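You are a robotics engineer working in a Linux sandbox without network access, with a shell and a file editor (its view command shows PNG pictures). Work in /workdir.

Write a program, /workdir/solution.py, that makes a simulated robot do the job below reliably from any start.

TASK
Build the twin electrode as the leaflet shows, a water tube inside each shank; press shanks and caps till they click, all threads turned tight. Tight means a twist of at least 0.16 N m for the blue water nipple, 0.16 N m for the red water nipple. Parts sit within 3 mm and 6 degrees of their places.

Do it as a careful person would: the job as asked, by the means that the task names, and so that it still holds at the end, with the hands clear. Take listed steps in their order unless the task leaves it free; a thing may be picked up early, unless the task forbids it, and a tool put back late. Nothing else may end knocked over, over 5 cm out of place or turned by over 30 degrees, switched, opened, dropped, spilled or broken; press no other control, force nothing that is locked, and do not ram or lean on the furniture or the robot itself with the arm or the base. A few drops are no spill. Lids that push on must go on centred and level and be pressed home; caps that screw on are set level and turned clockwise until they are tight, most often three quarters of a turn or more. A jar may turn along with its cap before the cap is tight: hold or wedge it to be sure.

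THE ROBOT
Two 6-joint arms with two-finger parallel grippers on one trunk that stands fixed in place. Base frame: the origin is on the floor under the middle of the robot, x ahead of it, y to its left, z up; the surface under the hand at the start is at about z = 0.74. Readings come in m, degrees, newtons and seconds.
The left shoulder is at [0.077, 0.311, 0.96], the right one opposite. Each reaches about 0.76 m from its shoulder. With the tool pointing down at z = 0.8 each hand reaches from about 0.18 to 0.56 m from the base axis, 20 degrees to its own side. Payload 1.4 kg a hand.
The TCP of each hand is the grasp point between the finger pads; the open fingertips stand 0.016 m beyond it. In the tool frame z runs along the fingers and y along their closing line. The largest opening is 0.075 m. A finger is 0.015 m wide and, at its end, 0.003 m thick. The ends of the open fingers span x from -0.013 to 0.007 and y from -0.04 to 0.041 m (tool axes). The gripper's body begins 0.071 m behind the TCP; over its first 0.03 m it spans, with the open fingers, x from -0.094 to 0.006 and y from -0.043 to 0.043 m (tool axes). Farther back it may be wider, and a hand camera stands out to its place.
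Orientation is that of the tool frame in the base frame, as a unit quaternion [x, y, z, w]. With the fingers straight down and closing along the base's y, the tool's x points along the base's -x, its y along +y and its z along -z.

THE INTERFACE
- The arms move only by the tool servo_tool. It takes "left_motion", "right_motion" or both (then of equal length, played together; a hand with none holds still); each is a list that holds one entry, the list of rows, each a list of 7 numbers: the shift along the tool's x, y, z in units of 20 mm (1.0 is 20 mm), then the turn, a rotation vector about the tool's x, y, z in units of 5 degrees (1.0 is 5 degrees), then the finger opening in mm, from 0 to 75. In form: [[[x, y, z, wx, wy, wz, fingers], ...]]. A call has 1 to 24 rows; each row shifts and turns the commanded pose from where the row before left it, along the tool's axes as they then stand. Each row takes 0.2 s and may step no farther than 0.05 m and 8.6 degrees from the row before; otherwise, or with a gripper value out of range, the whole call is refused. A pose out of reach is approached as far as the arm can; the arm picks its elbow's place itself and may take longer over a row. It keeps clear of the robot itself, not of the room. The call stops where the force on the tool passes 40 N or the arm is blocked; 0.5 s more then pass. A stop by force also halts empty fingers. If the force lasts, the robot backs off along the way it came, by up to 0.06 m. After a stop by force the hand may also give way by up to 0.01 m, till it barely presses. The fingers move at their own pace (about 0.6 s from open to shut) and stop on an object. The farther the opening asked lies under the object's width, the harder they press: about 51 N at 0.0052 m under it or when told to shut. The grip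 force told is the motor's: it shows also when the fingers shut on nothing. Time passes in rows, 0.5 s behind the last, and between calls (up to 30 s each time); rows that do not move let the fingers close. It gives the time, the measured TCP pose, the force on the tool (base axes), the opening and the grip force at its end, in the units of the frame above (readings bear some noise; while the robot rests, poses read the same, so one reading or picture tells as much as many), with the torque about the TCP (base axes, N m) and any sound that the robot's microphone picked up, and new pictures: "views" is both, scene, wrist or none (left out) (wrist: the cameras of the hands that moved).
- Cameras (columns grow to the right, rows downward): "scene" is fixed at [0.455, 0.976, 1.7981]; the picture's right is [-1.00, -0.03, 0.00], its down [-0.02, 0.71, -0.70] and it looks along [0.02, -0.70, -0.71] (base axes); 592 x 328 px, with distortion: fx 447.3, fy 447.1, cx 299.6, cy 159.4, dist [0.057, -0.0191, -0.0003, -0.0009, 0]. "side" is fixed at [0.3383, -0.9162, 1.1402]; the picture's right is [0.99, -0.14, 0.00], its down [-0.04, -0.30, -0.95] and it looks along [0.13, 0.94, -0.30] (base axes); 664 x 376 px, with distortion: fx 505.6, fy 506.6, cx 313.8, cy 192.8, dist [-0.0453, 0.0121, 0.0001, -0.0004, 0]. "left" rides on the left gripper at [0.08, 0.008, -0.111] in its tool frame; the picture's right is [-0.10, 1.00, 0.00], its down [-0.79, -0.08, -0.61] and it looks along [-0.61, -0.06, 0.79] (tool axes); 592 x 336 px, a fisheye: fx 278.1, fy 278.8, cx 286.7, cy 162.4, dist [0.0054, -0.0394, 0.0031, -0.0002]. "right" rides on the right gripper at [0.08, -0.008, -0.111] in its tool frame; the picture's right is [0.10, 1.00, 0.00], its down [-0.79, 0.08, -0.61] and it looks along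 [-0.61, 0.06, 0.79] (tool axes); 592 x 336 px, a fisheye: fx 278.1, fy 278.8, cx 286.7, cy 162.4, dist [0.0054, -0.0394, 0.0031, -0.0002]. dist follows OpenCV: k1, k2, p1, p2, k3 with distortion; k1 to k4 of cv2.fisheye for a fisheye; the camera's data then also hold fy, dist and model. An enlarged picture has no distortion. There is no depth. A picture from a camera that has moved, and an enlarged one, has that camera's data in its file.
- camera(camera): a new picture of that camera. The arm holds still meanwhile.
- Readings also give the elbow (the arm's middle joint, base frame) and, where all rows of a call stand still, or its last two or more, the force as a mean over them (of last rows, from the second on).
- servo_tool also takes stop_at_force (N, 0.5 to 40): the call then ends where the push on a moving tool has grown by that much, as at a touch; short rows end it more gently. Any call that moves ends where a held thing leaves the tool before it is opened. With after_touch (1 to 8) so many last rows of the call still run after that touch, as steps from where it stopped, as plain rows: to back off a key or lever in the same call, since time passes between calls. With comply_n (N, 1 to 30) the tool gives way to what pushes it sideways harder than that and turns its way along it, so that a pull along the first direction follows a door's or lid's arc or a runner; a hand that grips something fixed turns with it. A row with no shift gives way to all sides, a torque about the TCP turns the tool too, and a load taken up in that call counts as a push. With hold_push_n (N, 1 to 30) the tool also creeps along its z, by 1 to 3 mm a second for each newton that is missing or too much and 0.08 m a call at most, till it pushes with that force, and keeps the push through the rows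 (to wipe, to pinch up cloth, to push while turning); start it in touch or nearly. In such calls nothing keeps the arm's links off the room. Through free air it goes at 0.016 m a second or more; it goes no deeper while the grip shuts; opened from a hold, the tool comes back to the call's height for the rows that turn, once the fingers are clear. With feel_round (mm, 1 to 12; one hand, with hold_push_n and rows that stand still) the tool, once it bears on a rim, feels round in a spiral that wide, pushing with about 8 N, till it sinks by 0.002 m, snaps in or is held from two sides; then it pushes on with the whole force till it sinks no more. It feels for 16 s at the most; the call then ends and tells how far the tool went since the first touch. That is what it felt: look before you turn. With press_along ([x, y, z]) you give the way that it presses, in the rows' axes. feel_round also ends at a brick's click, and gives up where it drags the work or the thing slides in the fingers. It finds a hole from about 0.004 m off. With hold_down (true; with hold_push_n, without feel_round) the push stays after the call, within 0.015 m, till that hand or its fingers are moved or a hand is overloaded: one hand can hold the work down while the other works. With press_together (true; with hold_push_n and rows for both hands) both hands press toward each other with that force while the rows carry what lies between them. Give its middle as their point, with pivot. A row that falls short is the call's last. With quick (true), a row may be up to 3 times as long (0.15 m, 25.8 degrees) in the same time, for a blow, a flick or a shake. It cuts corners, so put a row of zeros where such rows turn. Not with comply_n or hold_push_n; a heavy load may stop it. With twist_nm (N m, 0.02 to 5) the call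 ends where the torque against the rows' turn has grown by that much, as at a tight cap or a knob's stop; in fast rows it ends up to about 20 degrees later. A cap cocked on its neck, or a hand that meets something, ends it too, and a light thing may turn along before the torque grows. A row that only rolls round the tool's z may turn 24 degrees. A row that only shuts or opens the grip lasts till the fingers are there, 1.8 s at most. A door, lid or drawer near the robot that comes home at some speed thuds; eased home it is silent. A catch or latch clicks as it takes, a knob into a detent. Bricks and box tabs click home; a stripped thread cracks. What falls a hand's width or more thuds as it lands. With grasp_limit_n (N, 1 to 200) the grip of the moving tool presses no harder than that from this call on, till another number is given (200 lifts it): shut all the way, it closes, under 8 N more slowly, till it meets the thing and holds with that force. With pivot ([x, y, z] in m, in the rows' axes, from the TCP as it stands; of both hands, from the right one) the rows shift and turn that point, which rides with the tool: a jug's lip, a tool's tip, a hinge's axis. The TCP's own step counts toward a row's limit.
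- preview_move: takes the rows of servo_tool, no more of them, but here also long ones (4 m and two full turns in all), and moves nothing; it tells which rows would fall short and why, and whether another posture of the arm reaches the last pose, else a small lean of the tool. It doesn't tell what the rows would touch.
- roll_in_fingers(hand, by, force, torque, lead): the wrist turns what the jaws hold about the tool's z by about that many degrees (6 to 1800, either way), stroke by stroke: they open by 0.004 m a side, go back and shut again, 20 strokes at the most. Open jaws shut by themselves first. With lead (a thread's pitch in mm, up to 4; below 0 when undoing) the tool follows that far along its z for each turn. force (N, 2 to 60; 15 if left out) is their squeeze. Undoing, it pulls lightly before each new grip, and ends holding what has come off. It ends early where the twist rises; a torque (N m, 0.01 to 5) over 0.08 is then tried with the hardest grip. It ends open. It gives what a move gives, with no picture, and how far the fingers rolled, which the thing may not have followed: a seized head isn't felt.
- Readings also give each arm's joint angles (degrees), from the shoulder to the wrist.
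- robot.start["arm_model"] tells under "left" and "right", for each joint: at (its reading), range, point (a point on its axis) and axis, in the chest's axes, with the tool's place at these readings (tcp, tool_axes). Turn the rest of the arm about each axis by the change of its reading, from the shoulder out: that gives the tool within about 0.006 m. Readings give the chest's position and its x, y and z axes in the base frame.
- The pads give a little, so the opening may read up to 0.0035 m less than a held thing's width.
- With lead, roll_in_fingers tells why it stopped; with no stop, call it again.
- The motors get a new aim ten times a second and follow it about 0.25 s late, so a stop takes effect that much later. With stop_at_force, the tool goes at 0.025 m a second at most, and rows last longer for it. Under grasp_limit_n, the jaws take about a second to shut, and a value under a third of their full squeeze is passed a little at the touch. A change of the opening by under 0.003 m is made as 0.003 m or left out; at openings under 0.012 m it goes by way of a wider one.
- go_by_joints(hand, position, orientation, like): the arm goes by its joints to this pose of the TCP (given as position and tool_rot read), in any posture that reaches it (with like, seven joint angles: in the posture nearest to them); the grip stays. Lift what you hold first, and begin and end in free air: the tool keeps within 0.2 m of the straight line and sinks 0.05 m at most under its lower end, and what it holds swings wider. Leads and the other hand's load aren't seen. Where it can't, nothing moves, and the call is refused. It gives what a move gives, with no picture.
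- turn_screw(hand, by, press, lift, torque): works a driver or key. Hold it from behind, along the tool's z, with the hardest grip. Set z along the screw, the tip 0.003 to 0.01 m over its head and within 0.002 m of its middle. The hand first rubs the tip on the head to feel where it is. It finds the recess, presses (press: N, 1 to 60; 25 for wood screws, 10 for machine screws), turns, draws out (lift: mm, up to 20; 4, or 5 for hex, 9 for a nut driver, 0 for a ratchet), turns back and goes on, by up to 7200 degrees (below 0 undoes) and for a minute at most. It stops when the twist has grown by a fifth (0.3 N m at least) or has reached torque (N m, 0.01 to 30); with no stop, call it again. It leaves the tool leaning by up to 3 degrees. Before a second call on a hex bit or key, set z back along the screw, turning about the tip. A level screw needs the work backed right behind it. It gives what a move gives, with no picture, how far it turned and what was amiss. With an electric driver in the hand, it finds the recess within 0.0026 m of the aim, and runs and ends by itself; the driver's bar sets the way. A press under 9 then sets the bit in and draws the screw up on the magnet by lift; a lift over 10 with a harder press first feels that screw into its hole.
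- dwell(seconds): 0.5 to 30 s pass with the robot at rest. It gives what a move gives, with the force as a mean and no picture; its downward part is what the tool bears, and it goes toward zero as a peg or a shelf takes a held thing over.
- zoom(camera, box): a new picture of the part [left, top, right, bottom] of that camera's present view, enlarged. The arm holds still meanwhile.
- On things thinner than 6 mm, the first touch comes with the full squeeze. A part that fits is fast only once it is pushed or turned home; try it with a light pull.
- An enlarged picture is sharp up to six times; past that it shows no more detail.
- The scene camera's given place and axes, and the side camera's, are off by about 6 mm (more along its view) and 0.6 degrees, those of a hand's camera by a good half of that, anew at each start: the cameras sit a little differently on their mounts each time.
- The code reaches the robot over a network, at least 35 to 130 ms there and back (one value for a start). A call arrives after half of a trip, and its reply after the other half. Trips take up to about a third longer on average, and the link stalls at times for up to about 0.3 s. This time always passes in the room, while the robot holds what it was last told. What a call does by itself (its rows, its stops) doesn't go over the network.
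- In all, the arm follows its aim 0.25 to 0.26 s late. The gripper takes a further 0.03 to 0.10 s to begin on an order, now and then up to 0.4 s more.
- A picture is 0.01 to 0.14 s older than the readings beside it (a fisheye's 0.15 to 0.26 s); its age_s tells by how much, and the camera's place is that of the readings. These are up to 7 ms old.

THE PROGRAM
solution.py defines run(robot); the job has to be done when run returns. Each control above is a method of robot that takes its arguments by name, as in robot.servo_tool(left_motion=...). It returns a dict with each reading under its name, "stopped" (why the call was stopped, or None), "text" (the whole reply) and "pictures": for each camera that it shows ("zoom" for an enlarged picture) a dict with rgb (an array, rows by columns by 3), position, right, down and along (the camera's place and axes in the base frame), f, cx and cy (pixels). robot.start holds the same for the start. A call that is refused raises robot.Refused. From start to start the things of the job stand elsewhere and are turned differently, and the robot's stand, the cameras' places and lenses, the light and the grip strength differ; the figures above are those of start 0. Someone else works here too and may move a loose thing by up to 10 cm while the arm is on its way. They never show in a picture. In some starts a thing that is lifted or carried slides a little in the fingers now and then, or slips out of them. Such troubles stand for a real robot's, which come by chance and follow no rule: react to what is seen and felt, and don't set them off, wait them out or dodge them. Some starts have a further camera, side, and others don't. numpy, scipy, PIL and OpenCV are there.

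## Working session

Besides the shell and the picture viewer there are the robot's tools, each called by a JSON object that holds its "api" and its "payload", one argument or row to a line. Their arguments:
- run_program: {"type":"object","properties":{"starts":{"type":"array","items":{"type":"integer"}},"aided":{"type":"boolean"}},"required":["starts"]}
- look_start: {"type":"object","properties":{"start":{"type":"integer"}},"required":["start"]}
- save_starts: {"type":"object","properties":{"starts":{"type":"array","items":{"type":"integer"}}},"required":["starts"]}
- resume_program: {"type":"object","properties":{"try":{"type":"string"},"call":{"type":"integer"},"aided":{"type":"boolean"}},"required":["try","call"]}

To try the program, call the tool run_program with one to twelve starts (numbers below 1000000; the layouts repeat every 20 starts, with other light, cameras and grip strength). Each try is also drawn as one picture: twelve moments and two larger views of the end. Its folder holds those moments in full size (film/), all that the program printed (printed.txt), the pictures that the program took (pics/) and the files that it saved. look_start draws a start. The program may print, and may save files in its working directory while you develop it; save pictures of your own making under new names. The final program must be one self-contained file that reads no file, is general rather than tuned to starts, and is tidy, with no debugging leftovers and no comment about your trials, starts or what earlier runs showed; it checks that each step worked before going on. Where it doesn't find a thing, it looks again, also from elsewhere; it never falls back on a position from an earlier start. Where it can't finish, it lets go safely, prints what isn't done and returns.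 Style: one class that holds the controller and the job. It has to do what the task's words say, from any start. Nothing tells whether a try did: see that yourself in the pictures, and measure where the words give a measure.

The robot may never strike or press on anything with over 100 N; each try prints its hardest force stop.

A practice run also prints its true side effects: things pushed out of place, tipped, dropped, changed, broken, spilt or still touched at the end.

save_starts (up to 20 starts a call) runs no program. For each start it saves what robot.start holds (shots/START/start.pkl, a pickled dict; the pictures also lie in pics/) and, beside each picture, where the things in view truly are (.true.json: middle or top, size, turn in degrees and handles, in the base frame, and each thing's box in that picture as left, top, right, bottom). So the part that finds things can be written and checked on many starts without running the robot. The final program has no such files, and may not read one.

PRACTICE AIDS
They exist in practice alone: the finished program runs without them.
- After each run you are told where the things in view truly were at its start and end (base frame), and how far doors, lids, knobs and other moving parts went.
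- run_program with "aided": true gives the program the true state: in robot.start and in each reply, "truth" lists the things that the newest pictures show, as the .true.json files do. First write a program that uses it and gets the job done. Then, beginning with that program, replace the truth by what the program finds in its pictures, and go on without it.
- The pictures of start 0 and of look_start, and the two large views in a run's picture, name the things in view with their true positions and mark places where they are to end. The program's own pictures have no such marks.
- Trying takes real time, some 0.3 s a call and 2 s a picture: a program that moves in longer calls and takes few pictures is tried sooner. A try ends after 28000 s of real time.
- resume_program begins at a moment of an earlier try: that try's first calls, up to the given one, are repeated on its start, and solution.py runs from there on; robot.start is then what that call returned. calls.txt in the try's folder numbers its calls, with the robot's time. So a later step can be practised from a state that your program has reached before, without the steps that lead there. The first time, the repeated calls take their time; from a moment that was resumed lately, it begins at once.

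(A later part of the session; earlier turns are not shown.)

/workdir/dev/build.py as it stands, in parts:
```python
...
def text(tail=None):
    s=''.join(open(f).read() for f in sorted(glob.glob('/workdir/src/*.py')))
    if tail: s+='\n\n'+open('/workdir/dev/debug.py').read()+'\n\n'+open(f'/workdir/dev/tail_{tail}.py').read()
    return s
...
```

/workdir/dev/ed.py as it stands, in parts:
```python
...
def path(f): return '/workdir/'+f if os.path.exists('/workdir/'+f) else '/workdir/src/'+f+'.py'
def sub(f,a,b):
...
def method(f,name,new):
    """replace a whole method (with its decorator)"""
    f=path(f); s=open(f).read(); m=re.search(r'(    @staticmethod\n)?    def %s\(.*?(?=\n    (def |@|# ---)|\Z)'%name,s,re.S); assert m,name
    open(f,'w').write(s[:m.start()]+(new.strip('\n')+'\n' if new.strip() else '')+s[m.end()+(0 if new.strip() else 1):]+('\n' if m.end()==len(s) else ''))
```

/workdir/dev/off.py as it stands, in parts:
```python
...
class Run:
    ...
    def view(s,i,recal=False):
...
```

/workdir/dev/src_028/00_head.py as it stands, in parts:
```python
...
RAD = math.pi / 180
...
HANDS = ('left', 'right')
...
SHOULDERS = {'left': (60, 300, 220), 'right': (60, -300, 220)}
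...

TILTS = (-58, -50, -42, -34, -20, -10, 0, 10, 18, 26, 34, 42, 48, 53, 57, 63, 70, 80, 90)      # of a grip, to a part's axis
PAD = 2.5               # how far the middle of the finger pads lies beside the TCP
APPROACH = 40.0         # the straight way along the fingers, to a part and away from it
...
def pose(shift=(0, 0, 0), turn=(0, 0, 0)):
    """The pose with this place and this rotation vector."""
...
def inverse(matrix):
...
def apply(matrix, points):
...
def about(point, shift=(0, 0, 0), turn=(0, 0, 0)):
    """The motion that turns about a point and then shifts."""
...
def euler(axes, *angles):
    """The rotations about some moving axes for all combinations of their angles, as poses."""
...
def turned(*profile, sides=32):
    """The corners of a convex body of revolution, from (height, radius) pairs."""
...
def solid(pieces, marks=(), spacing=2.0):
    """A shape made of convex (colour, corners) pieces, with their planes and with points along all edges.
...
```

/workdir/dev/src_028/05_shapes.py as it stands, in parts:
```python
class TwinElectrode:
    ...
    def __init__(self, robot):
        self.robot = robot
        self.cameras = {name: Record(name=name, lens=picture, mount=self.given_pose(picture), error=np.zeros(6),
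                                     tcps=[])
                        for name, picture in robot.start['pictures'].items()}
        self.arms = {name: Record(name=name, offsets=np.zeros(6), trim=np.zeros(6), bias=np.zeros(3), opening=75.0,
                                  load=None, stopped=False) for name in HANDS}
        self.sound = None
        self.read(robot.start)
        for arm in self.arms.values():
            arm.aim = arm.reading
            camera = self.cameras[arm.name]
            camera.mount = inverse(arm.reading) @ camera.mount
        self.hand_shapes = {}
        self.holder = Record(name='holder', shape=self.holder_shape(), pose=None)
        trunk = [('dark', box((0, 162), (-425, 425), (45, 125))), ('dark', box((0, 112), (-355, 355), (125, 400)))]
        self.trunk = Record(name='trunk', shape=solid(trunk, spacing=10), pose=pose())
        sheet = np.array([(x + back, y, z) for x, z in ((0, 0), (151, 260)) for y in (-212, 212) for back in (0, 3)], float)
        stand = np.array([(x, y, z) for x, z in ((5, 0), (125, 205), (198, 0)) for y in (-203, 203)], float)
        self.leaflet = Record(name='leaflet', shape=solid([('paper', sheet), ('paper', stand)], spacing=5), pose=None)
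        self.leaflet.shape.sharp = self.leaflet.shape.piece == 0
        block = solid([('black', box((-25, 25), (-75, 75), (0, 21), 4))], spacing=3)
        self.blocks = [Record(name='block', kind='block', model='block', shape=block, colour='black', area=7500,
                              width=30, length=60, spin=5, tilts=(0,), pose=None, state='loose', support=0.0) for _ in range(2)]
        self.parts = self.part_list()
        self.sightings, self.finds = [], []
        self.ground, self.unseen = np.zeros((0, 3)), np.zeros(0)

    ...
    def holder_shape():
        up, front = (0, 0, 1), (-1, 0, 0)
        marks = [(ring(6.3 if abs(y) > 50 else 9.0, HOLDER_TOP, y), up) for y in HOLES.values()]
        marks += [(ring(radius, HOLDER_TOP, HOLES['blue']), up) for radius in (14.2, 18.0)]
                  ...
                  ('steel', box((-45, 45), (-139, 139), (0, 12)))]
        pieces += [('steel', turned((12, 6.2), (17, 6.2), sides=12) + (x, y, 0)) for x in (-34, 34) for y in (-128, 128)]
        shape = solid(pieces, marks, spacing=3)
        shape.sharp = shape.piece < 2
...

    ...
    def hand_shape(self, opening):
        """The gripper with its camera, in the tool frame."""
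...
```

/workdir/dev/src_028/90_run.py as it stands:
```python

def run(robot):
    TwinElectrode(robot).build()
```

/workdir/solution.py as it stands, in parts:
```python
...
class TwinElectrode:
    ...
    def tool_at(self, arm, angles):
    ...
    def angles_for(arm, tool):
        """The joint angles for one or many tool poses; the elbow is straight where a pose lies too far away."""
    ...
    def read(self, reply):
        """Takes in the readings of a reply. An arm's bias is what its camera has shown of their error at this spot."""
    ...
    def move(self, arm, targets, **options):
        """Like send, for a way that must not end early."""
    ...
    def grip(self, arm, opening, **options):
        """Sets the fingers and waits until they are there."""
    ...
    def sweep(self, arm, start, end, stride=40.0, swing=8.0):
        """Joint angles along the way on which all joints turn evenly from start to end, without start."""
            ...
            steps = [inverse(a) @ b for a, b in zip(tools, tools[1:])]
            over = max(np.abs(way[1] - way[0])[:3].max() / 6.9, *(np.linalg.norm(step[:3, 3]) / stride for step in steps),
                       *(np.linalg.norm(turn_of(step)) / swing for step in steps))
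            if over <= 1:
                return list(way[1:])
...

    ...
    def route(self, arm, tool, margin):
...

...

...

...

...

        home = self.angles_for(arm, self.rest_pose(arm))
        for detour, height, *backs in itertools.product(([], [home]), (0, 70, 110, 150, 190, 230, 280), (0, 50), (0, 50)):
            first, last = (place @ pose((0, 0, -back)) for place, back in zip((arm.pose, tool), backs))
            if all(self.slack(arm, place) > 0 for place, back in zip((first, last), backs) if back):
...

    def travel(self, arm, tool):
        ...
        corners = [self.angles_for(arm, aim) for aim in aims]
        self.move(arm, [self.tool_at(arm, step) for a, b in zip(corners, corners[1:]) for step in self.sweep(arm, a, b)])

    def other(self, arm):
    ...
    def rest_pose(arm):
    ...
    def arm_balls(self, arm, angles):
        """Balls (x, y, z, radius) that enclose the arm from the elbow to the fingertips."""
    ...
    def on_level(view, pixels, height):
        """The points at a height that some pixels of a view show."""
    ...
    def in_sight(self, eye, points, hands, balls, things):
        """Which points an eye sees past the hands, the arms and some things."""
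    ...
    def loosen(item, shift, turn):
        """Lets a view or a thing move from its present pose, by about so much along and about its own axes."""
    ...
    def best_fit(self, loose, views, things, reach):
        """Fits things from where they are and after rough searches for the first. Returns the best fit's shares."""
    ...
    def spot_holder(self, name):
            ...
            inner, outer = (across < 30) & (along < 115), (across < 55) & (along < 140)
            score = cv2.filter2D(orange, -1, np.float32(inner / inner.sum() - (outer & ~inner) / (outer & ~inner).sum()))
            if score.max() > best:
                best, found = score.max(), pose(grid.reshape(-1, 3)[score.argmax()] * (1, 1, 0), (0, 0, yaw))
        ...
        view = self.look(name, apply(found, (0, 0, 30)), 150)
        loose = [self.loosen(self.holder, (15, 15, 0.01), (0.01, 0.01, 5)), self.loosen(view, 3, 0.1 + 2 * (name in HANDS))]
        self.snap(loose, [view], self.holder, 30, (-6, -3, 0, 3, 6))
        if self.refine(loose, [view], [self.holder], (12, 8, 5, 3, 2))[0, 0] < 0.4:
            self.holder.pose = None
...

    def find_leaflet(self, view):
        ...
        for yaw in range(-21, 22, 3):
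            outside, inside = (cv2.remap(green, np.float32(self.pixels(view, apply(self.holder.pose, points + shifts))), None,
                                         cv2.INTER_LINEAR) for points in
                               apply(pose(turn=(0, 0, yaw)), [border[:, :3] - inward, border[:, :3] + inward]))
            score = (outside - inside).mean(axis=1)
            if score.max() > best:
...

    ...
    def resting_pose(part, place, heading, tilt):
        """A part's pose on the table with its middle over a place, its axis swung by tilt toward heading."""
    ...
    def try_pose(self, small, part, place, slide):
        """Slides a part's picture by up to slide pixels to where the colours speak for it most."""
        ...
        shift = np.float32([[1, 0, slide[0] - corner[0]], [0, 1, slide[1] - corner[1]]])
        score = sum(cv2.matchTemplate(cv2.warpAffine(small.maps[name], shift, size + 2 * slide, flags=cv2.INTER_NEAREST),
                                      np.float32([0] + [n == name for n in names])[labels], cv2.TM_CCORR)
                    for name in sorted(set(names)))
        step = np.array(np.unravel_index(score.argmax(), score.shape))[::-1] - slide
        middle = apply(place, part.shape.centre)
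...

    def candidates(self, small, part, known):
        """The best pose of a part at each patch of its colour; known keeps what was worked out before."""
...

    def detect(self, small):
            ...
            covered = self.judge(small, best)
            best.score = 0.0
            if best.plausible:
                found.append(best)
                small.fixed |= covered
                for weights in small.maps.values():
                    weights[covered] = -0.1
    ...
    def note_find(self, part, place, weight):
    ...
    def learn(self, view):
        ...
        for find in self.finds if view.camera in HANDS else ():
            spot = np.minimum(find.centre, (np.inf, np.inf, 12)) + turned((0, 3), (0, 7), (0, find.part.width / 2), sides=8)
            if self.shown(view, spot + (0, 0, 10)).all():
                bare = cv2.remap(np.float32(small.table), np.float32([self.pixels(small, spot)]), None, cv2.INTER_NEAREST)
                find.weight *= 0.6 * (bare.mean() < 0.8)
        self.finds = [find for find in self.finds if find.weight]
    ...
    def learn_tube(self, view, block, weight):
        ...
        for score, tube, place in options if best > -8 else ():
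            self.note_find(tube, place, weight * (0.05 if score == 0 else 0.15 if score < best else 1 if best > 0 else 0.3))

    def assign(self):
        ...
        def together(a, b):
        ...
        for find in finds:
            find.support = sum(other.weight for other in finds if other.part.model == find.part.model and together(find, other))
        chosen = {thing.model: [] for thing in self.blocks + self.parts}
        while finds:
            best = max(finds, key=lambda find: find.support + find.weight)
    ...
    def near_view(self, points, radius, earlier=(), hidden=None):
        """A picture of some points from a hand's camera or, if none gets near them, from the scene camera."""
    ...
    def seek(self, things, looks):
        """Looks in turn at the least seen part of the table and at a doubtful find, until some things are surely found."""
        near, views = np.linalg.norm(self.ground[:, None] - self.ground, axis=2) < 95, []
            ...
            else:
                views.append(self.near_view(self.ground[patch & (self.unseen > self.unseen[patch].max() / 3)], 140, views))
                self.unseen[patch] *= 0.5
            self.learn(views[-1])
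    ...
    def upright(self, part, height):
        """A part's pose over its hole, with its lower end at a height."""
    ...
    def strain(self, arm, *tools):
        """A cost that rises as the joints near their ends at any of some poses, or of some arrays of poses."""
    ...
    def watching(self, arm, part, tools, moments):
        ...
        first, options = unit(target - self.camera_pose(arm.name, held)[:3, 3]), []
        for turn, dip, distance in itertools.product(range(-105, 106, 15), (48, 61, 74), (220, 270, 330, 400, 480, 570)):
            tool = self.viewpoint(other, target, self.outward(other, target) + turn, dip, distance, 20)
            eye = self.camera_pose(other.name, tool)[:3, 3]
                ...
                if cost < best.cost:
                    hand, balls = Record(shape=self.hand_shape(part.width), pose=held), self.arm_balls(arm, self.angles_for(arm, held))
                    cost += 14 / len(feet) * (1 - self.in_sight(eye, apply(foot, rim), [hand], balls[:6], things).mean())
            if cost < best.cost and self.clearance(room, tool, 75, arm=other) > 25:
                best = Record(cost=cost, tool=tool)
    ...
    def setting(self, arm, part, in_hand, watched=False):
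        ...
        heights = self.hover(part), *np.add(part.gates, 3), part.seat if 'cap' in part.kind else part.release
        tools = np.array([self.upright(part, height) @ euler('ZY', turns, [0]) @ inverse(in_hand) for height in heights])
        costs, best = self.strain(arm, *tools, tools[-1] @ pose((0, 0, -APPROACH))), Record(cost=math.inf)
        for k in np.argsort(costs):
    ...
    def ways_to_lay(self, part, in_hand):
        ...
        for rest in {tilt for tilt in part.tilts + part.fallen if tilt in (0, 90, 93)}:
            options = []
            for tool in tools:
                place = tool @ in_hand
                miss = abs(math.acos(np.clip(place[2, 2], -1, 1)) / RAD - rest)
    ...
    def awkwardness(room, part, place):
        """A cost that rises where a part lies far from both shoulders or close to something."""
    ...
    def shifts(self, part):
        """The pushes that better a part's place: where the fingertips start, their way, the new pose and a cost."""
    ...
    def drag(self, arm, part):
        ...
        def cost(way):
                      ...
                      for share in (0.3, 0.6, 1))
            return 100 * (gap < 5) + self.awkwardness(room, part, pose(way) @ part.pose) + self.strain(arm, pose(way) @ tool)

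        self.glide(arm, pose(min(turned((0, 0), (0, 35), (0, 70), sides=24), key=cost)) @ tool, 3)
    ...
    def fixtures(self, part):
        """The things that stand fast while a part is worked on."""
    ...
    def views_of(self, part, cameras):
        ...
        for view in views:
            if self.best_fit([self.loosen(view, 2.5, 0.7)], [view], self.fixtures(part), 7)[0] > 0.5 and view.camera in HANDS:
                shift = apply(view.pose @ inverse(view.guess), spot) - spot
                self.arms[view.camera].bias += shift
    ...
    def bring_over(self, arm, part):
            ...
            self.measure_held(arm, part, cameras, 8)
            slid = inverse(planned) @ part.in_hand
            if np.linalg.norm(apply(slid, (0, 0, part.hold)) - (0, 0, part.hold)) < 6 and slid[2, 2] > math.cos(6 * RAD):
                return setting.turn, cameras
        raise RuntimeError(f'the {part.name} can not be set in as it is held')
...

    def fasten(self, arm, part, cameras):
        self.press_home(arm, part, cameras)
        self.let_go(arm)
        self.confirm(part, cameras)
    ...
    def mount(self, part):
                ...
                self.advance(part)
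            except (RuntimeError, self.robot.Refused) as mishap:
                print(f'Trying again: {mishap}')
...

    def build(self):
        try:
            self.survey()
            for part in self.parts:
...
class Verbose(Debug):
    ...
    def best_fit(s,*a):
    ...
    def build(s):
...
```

```bash
cd /workdir/dev; cp -r ../src src_pre029; cat > e.py <<'E'
from ed import *
sub('00_head',"TILTS = (-58, -50, -42, -34, -20, -10, 0, 10, 18, 26, 34, 42, 48, 53, 57, 63, 70, 80, 90)      # of a grip, to a part's axis\n",
"# The grip. TILTS are the angles that the fingers may make with a part's axis.\nTILTS = (-58, -50, -42, -34, -20, -10, 0, 10, 18, 26, 34, 42, 48, 53, 57, 63, 70, 80, 90)\n")
sub('05_shapes',"""        self.hand_shapes = {}
        self.holder = Record(name='holder', shape=self.holder_shape(), pose=None)
""","""        self.hand_shapes = {}
        self.holder = Record(name='holder', shape=self.holder_shape(), pose=None)
""")
sub('05_shapes',"""        sheet = np.array([(x + back, y, z) for x, z in ((0, 0), (151, 260)) for y in (-212, 212) for back in (0, 3)], float)
        stand = np.array([(x, y, z) for x, z in ((5, 0), (125, 205), (198, 0)) for y in (-203, 203)], float)
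        self.leaflet = Record(name='leaflet', shape=solid([('paper', sheet), ('paper', stand)], spacing=5), pose=None)
        self.leaflet.shape.sharp = self.leaflet.shape.piece == 0
""","""        self.leaflet = Record(name='leaflet', shape=self.leaflet_shape(), pose=None)
""")
sub('05_shapes',"""                              width=30, length=60, spin=5, tilts=(0,), pose=None, state='loose', support=0.0) for _ in range(2)]
""","""                              width=30, length=60, spin=5, tilts=(0,), pose=None, state='loose', support=0.0)
                       for _ in range(2)]
""")
sub('05_shapes',"""    @staticmethod
    def holder_shape():
""","""    @staticmethod
    def leaflet_shape():
        sheet = [(x + back, y, z) for x, z in ((0, 0), (151, 260)) for y in (-212, 212) for back in (0, 3)]
        stand = [(x, y, z) for x, z in ((5, 0), (125, 205), (198, 0)) for y in (-203, 203)]
        shape = solid([('paper', np.array(sheet, float)), ('paper', np.array(stand, float))], spacing=5)
        shape.sharp = shape.piece == 0
        return shape

    @staticmethod
    def holder_shape():
""")
sub('05_shapes',"""        pieces += [('steel', turned((12, 6.2), (17, 6.2), sides=12) + (x, y, 0)) for x in (-34, 34) for y in (-128, 128)]
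""","""        bolt = turned((12, 6.2), (17, 6.2), sides=12)
        pieces += [('steel', bolt + (x, y, 0)) for x in (-34, 34) for y in (-128, 128)]
""")
sub('05_shapes',"""        self.robot = robot
""","""        self.robot = robot
        self.troubles = RuntimeError, ValueError, cv2.error, robot.Refused
""")
sub('10_motion',"""            over = max(np.abs(way[1] - way[0])[:3].max() / 6.9, *(np.linalg.norm(step[:3, 3]) / stride for step in steps),
""","""            over = max(np.abs(way[1] - way[0])[:3].max() / 6.9,
                       *(np.linalg.norm(step[:3, 3]) / stride for step in steps),
""")
sub('10_motion',"""        home = self.angles_for(arm, self.rest_pose(arm))
        for detour, height, *backs in itertools.product(([], [home]), (0, 70, 110, 150, 190, 230, 280), (0, 50), (0, 50)):
""","""        home, heights = self.angles_for(arm, self.rest_pose(arm)), (0, 70, 110, 150, 190, 230, 280)
        for detour, height, *backs in itertools.product(([], [home]), heights, (0, 50), (0, 50)):
""")
sub('10_motion',"""        self.move(arm, [self.tool_at(arm, step) for a, b in zip(corners, corners[1:]) for step in self.sweep(arm, a, b)])
""","""        steps = [step for start, end in zip(corners, corners[1:]) for step in self.sweep(arm, start, end)]
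        self.move(arm, [self.tool_at(arm, step) for step in steps])
""")
sub('25_calibrate',"""            score = cv2.filter2D(orange, -1, np.float32(inner / inner.sum() - (outer & ~inner) / (outer & ~inner).sum()))
""","""            rim = outer & ~inner
            score = cv2.filter2D(orange, -1, np.float32(inner / inner.sum() - rim / rim.sum()))
""")
sub('25_calibrate',"""        loose = [self.loosen(self.holder, (15, 15, 0.01), (0.01, 0.01, 5)), self.loosen(view, 3, 0.1 + 2 * (name in HANDS))]
""","""        loose = [self.loosen(self.holder, (15, 15, 0.01), (0.01, 0.01, 5)),
                 self.loosen(view, 3, 0.1 + 2 * (name in HANDS))]
""")
s=open(path('25_calibrate')).read(); i=s.index("            outside, inside = (cv2.remap"); j=s.index("            score = (outside - inside)")
sub('25_calibrate',s[i:j],"""            lines = apply(pose(turn=(0, 0, yaw)), [border[:, :3] - inward, border[:, :3] + inward])
            pixels = [np.float32(self.pixels(view, apply(self.holder.pose, line + shifts))) for line in lines]
            outside, inside = (cv2.remap(green, places, None, cv2.INTER_LINEAR) for places in pixels)
""")
s=open(path('30_find')).read(); i=s.index("        score = sum(cv2.matchTemplate("); j=s.index("        step = np.array(np.unravel_index(score.argmax(), score.shape))[::-1] - slide")
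sub('30_find',s[i:j],"""        score = 0
        for name in sorted(set(names)):
            patch = cv2.warpAffine(small.maps[name], shift, size + 2 * slide, flags=cv2.INTER_NEAREST)
            score += cv2.matchTemplate(patch, np.float32([0] + [n == name for n in names])[labels], cv2.TM_CCORR)
""")
method('30_find','candidates','''
    def best_pose(self, small, part, place, slide):
        """Tries a part at a place in all the ways that it may lie."""
        best, step = Record(score=0.0), min(15, round(400 / part.shape.radius))
        for tilt in part.tilts:
            for heading in range(0, 360 if tilt % 180 else 180 if part.kind == 'block' else 1, step):
                option = self.try_pose(small, part, self.resting_pose(part, place, heading, tilt), slide)
                option.score *= 1 if tilt == part.tilts[0] else 0.88
                best = max(best, option, key=lambda option: option.score)
        for _ in range(3 * (part.shape.radius > 30 and best.score > 0)):
            centre = apply(best.pose, part.shape.centre)
            places = [about(centre, turn=(0, 0, turn)) @ best.pose for turn in (-4, 0, 4)]
            best = max((self.try_pose(small, part, at, slide // 3) for at in places), key=lambda option: option.score)
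        return best

    def candidates(self, small, part, known):
        """The best pose of a part at each patch of its colour; known keeps what was worked out before."""
        patches = cv2.morphologyEx(np.uint8(small.maps[part.colour] > 0.7), cv2.MORPH_OPEN, np.ones((3, 3)))
        patches = cv2.morphologyEx(patches, cv2.MORPH_CLOSE, np.ones((3, 3)))
        for left, top, width, height, area in cv2.connectedComponentsWithStats(patches)[2][1:]:
            key = part.model, part.tilts, left, top, width, height, area
            if key not in known:
                known[key] = Record(score=0.0)
                place = self.on_level(small, (left + width / 2, top + height / 2), part.width / 2)
                pixel = np.linalg.norm(place - small.pose[:3, 3]) / small.f
                around = np.s_[max(0, top - 10):top + height + 10, max(0, left - 10):left + width + 10]
                if (0.08 < area * pixel ** 2 / part.area < 8 and small.table[around].mean() > 0.08
                        and min(np.linalg.norm(place - shoulder) for shoulder in SHOULDERS.values()) < 850):
                    slide = np.int32(np.maximum((width, height), part.shape.radius / pixel) * 0.55)
                    known[key] = self.best_pose(small, part, place, slide)
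            yield known[key]
''')
sub('35_locate',"""            spot = np.minimum(find.centre, (np.inf, np.inf, 12)) + turned((0, 3), (0, 7), (0, find.part.width / 2), sides=8)
""","""            disc = turned((0, 3), (0, 7), (0, find.part.width / 2), sides=8)
            spot = np.minimum(find.centre, (np.inf, np.inf, 12)) + disc
""")
sub('35_locate',"""                bare = cv2.remap(np.float32(small.table), np.float32([self.pixels(small, spot)]), None, cv2.INTER_NEAREST)
""","""                pixels = np.float32([self.pixels(small, spot)])
                bare = cv2.remap(np.float32(small.table), pixels, None, cv2.INTER_NEAREST)
""")
sub('35_locate',"""            self.note_find(tube, place, weight * (0.05 if score == 0 else 0.15 if score < best else 1 if best > 0 else 0.3))
""","""            belief = 0.05 if score == 0 else 0.15 if score < best else 1 if best > 0 else 0.3
            self.note_find(tube, place, weight * belief)
""")
sub('35_locate',"""            find.support = sum(other.weight for other in finds if other.part.model == find.part.model and together(find, other))
""","""            find.support = sum(other.weight for other in finds
                               if other.part.model == find.part.model and together(find, other))
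""")
sub('35_locate','''"""Looks in turn at the least seen part of the table and at a doubtful find, until some things are surely found."""''',
'''"""Looks in turn at the least seen part of the table and at a doubtful find, until some things are found."""''')
sub('35_locate',"""                views.append(self.near_view(self.ground[patch & (self.unseen > self.unseen[patch].max() / 3)], 140, views))
""","""                least_seen = patch & (self.unseen > self.unseen[patch].max() / 3)
                views.append(self.near_view(self.ground[least_seen], 140, views))
""")
sub('40_plan',"""        for turn, dip, distance in itertools.product(range(-105, 106, 15), (48, 61, 74), (220, 270, 330, 400, 480, 570)):
""","""        distances = 220, 270, 330, 400, 480, 570
        for turn, dip, distance in itertools.product(range(-105, 106, 15), (48, 61, 74), distances):
""")
sub('40_plan',"""                    hand, balls = Record(shape=self.hand_shape(part.width), pose=held), self.arm_balls(arm, self.angles_for(arm, held))
                    cost += 14 / len(feet) * (1 - self.in_sight(eye, apply(foot, rim), [hand], balls[:6], things).mean())
""","""                    hand = Record(shape=self.hand_shape(part.width), pose=held)
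                    balls = self.arm_balls(arm, self.angles_for(arm, held))[:6]
                    cost += 14 / len(feet) * (1 - self.in_sight(eye, apply(foot, rim), [hand], balls, things).mean())
""")
sub('40_plan',"""        tools = np.array([self.upright(part, height) @ euler('ZY', turns, [0]) @ inverse(in_hand) for height in heights])
""","""        spins = euler('ZY', turns, [0])
        tools = np.array([self.upright(part, height) @ spins @ inverse(in_hand) for height in heights])
""")
sub('40_plan',"""        options = []
        for (start, way, place, cost), level, arm in itertools.product(self.shifts(part), (3, 6, 9, 14.5), self.arms.values()):
""","""        options, levels = [], (3, 6, 9, 14.5)
        for (start, way, place, cost), level, arm in itertools.product(self.shifts(part), levels, self.arms.values()):
""")
sub('50_handle',"""            return 100 * (gap < 5) + self.awkwardness(room, part, pose(way) @ part.pose) + self.strain(arm, pose(way) @ tool)
""","""            place, end = pose(way) @ part.pose, pose(way) @ tool
            return 100 * (gap < 5) + self.awkwardness(room, part, place) + self.strain(arm, end)
""")
sub('50_handle',"""            if self.best_fit([self.loosen(view, 2.5, 0.7)], [view], self.fixtures(part), 7)[0] > 0.5 and view.camera in HANDS:
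""","""            share = self.best_fit([self.loosen(view, 2.5, 0.7)], [view], self.fixtures(part), 7)[0]
            if share > 0.5 and view.camera in HANDS:
""")
sub('50_handle',"""            slid = inverse(planned) @ part.in_hand
            if np.linalg.norm(apply(slid, (0, 0, part.hold)) - (0, 0, part.hold)) < 6 and slid[2, 2] > math.cos(6 * RAD):
""","""            slid, gripped = inverse(planned) @ part.in_hand, (0, 0, part.hold)
            if np.linalg.norm(apply(slid, gripped) - gripped) < 6 and slid[2, 2] > math.cos(6 * RAD):
""")
s=open(path('60_job')).read().replace("except (RuntimeError, self.robot.Refused) as mishap","except self.troubles as mishap")
s=s.replace("""    def fasten(self, arm, part, cameras):
""",'''    def fasten(self, arm, part, cameras):
        """Presses the held part home, lets go of it and checks it."""
''').replace("""    def build(self):
""",'''    def build(self):
        """Does the whole job and tells what came of it."""
''')
open(path('60_job'),'w').write(s)
# even spacing between the files
import glob
for f in sorted(glob.glob('/workdir/src/*.py')):
    s=open(f).read().strip('\n')
    lead='' if f.endswith('00_head.py') else '\n\n' if f.endswith(('05_shapes.py','90_run.py')) else '\n'
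    open(f,'w').write(lead+s+'\n')
E
python3 e.py; cd ..; python3 dev/build.py; awk 'length>120' solution.py | wc -l; python3 - <<'E'
import re,ast
s=open('/workdir/solution.py').read()
print([s[:m.start()].count('\n') for m in re.finditer(r'\n\n\n+    ',s)], [s[:m.start()].count('\n') for m in re.finditer(r'[^\n]\n    (def|@)',s) if '@static' not in s[m.start()-14:m.start()+1]][:10])
t=ast.parse(s)
names={n.name for n in ast.walk(t) if isinstance(n,ast.FunctionDef)}
used={n.attr for n in ast.walk(t) if isinstance(n,ast.Attribute)}|{n.id for n in ast.walk(t) if isinstance(n,ast.Name) and isinstance(n.ctx,ast.Load)}
print('unused',names-used)
consts={n.targets[0].id for n in t.body if isinstance(n,ast.Assign)}
print(consts-used)
cls=[n for n in t.body if isinstance(n,ast.ClassDef)][0]
print('nodoc',[n.name for n in cls.body+t.body if isinstance(n,ast.FunctionDef) and not ast.get_docstring(n)])
# attributes of self used but never defined
attrs={n.attr for n in ast.walk(cls) if isinstance(n,ast.Attribute) and isinstance(n.value,ast.Name) and n.value.id=='self'}
stored={n.attr for n in ast.walk(cls) if isinstance(n,ast.Attribute) and isinstance(n.ctx,ast.Store)}
print('undefined',attrs-stored-names)
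import symtable,builtins
def walk(tb):
    for sy in tb.get_symbols():
        if sy.is_global() and sy.is_referenced() and sy.get_name() not in G and not hasattr(builtins,sy.get_name()): print('unknown',tb.get_name(),sy.get_name())
        if tb.get_type()=='function' and sy.is_local() and not sy.is_referenced() and not sy.is_parameter() and sy.get_name()!='_' and not any(sy.get_name() in c.get_identifiers() for c in tb.get_children()): print('unused local',tb.get_name(),sy.get_name())
    for c in tb.get_children(): walk(c)
top=symtable.symtable(s,'x','exec'); G={x.get_name() for x in top.get_symbols() if x.is_assigned() or x.is_imported() or x.is_namespace()}
walk(top)
E
```

```text
2085 lines
0
[] []
unused {'__init__'}
set()
nodoc ['__init__', 'leaflet_shape', 'holder_shape', 'tool_at', 'other', 'rest_pose', 'resting', 'rest', 'given_pose', 'note_find', 'gripping', 'inverse', 'apply', 'turn_of', 'bearing', 'unit', 'ring', 'box', 'run']
undefined set()
unused local __init__ block
unused local holder_shape up
unused local holder_shape front
unused local holder_shape bolt
unused local hand_shape side
unused local aim_for point
unused local aim_for force
unused local arm_balls chain
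unused local search strength
unused local search direction
unused local snap found
unused local best_pose centre
unused local detect known
unused local forget centre
unused local identify centre
unused local identify heading
unused local identify turns
unused local identify both_ways
unused local setting spins
unused local free_spots room
unused local best_push place
unused local views_of middle
unused local stroke_for room
```

```bash
cd /workdir; cp solution.py dev/sol_029.py; cp -r src dev/src_029; grep -n "truth\|pickle\|open(" solution.py | head
```

```text
917:        """Looks at the holder from several sides, to learn how the arm's readings differ from the truth."""
```

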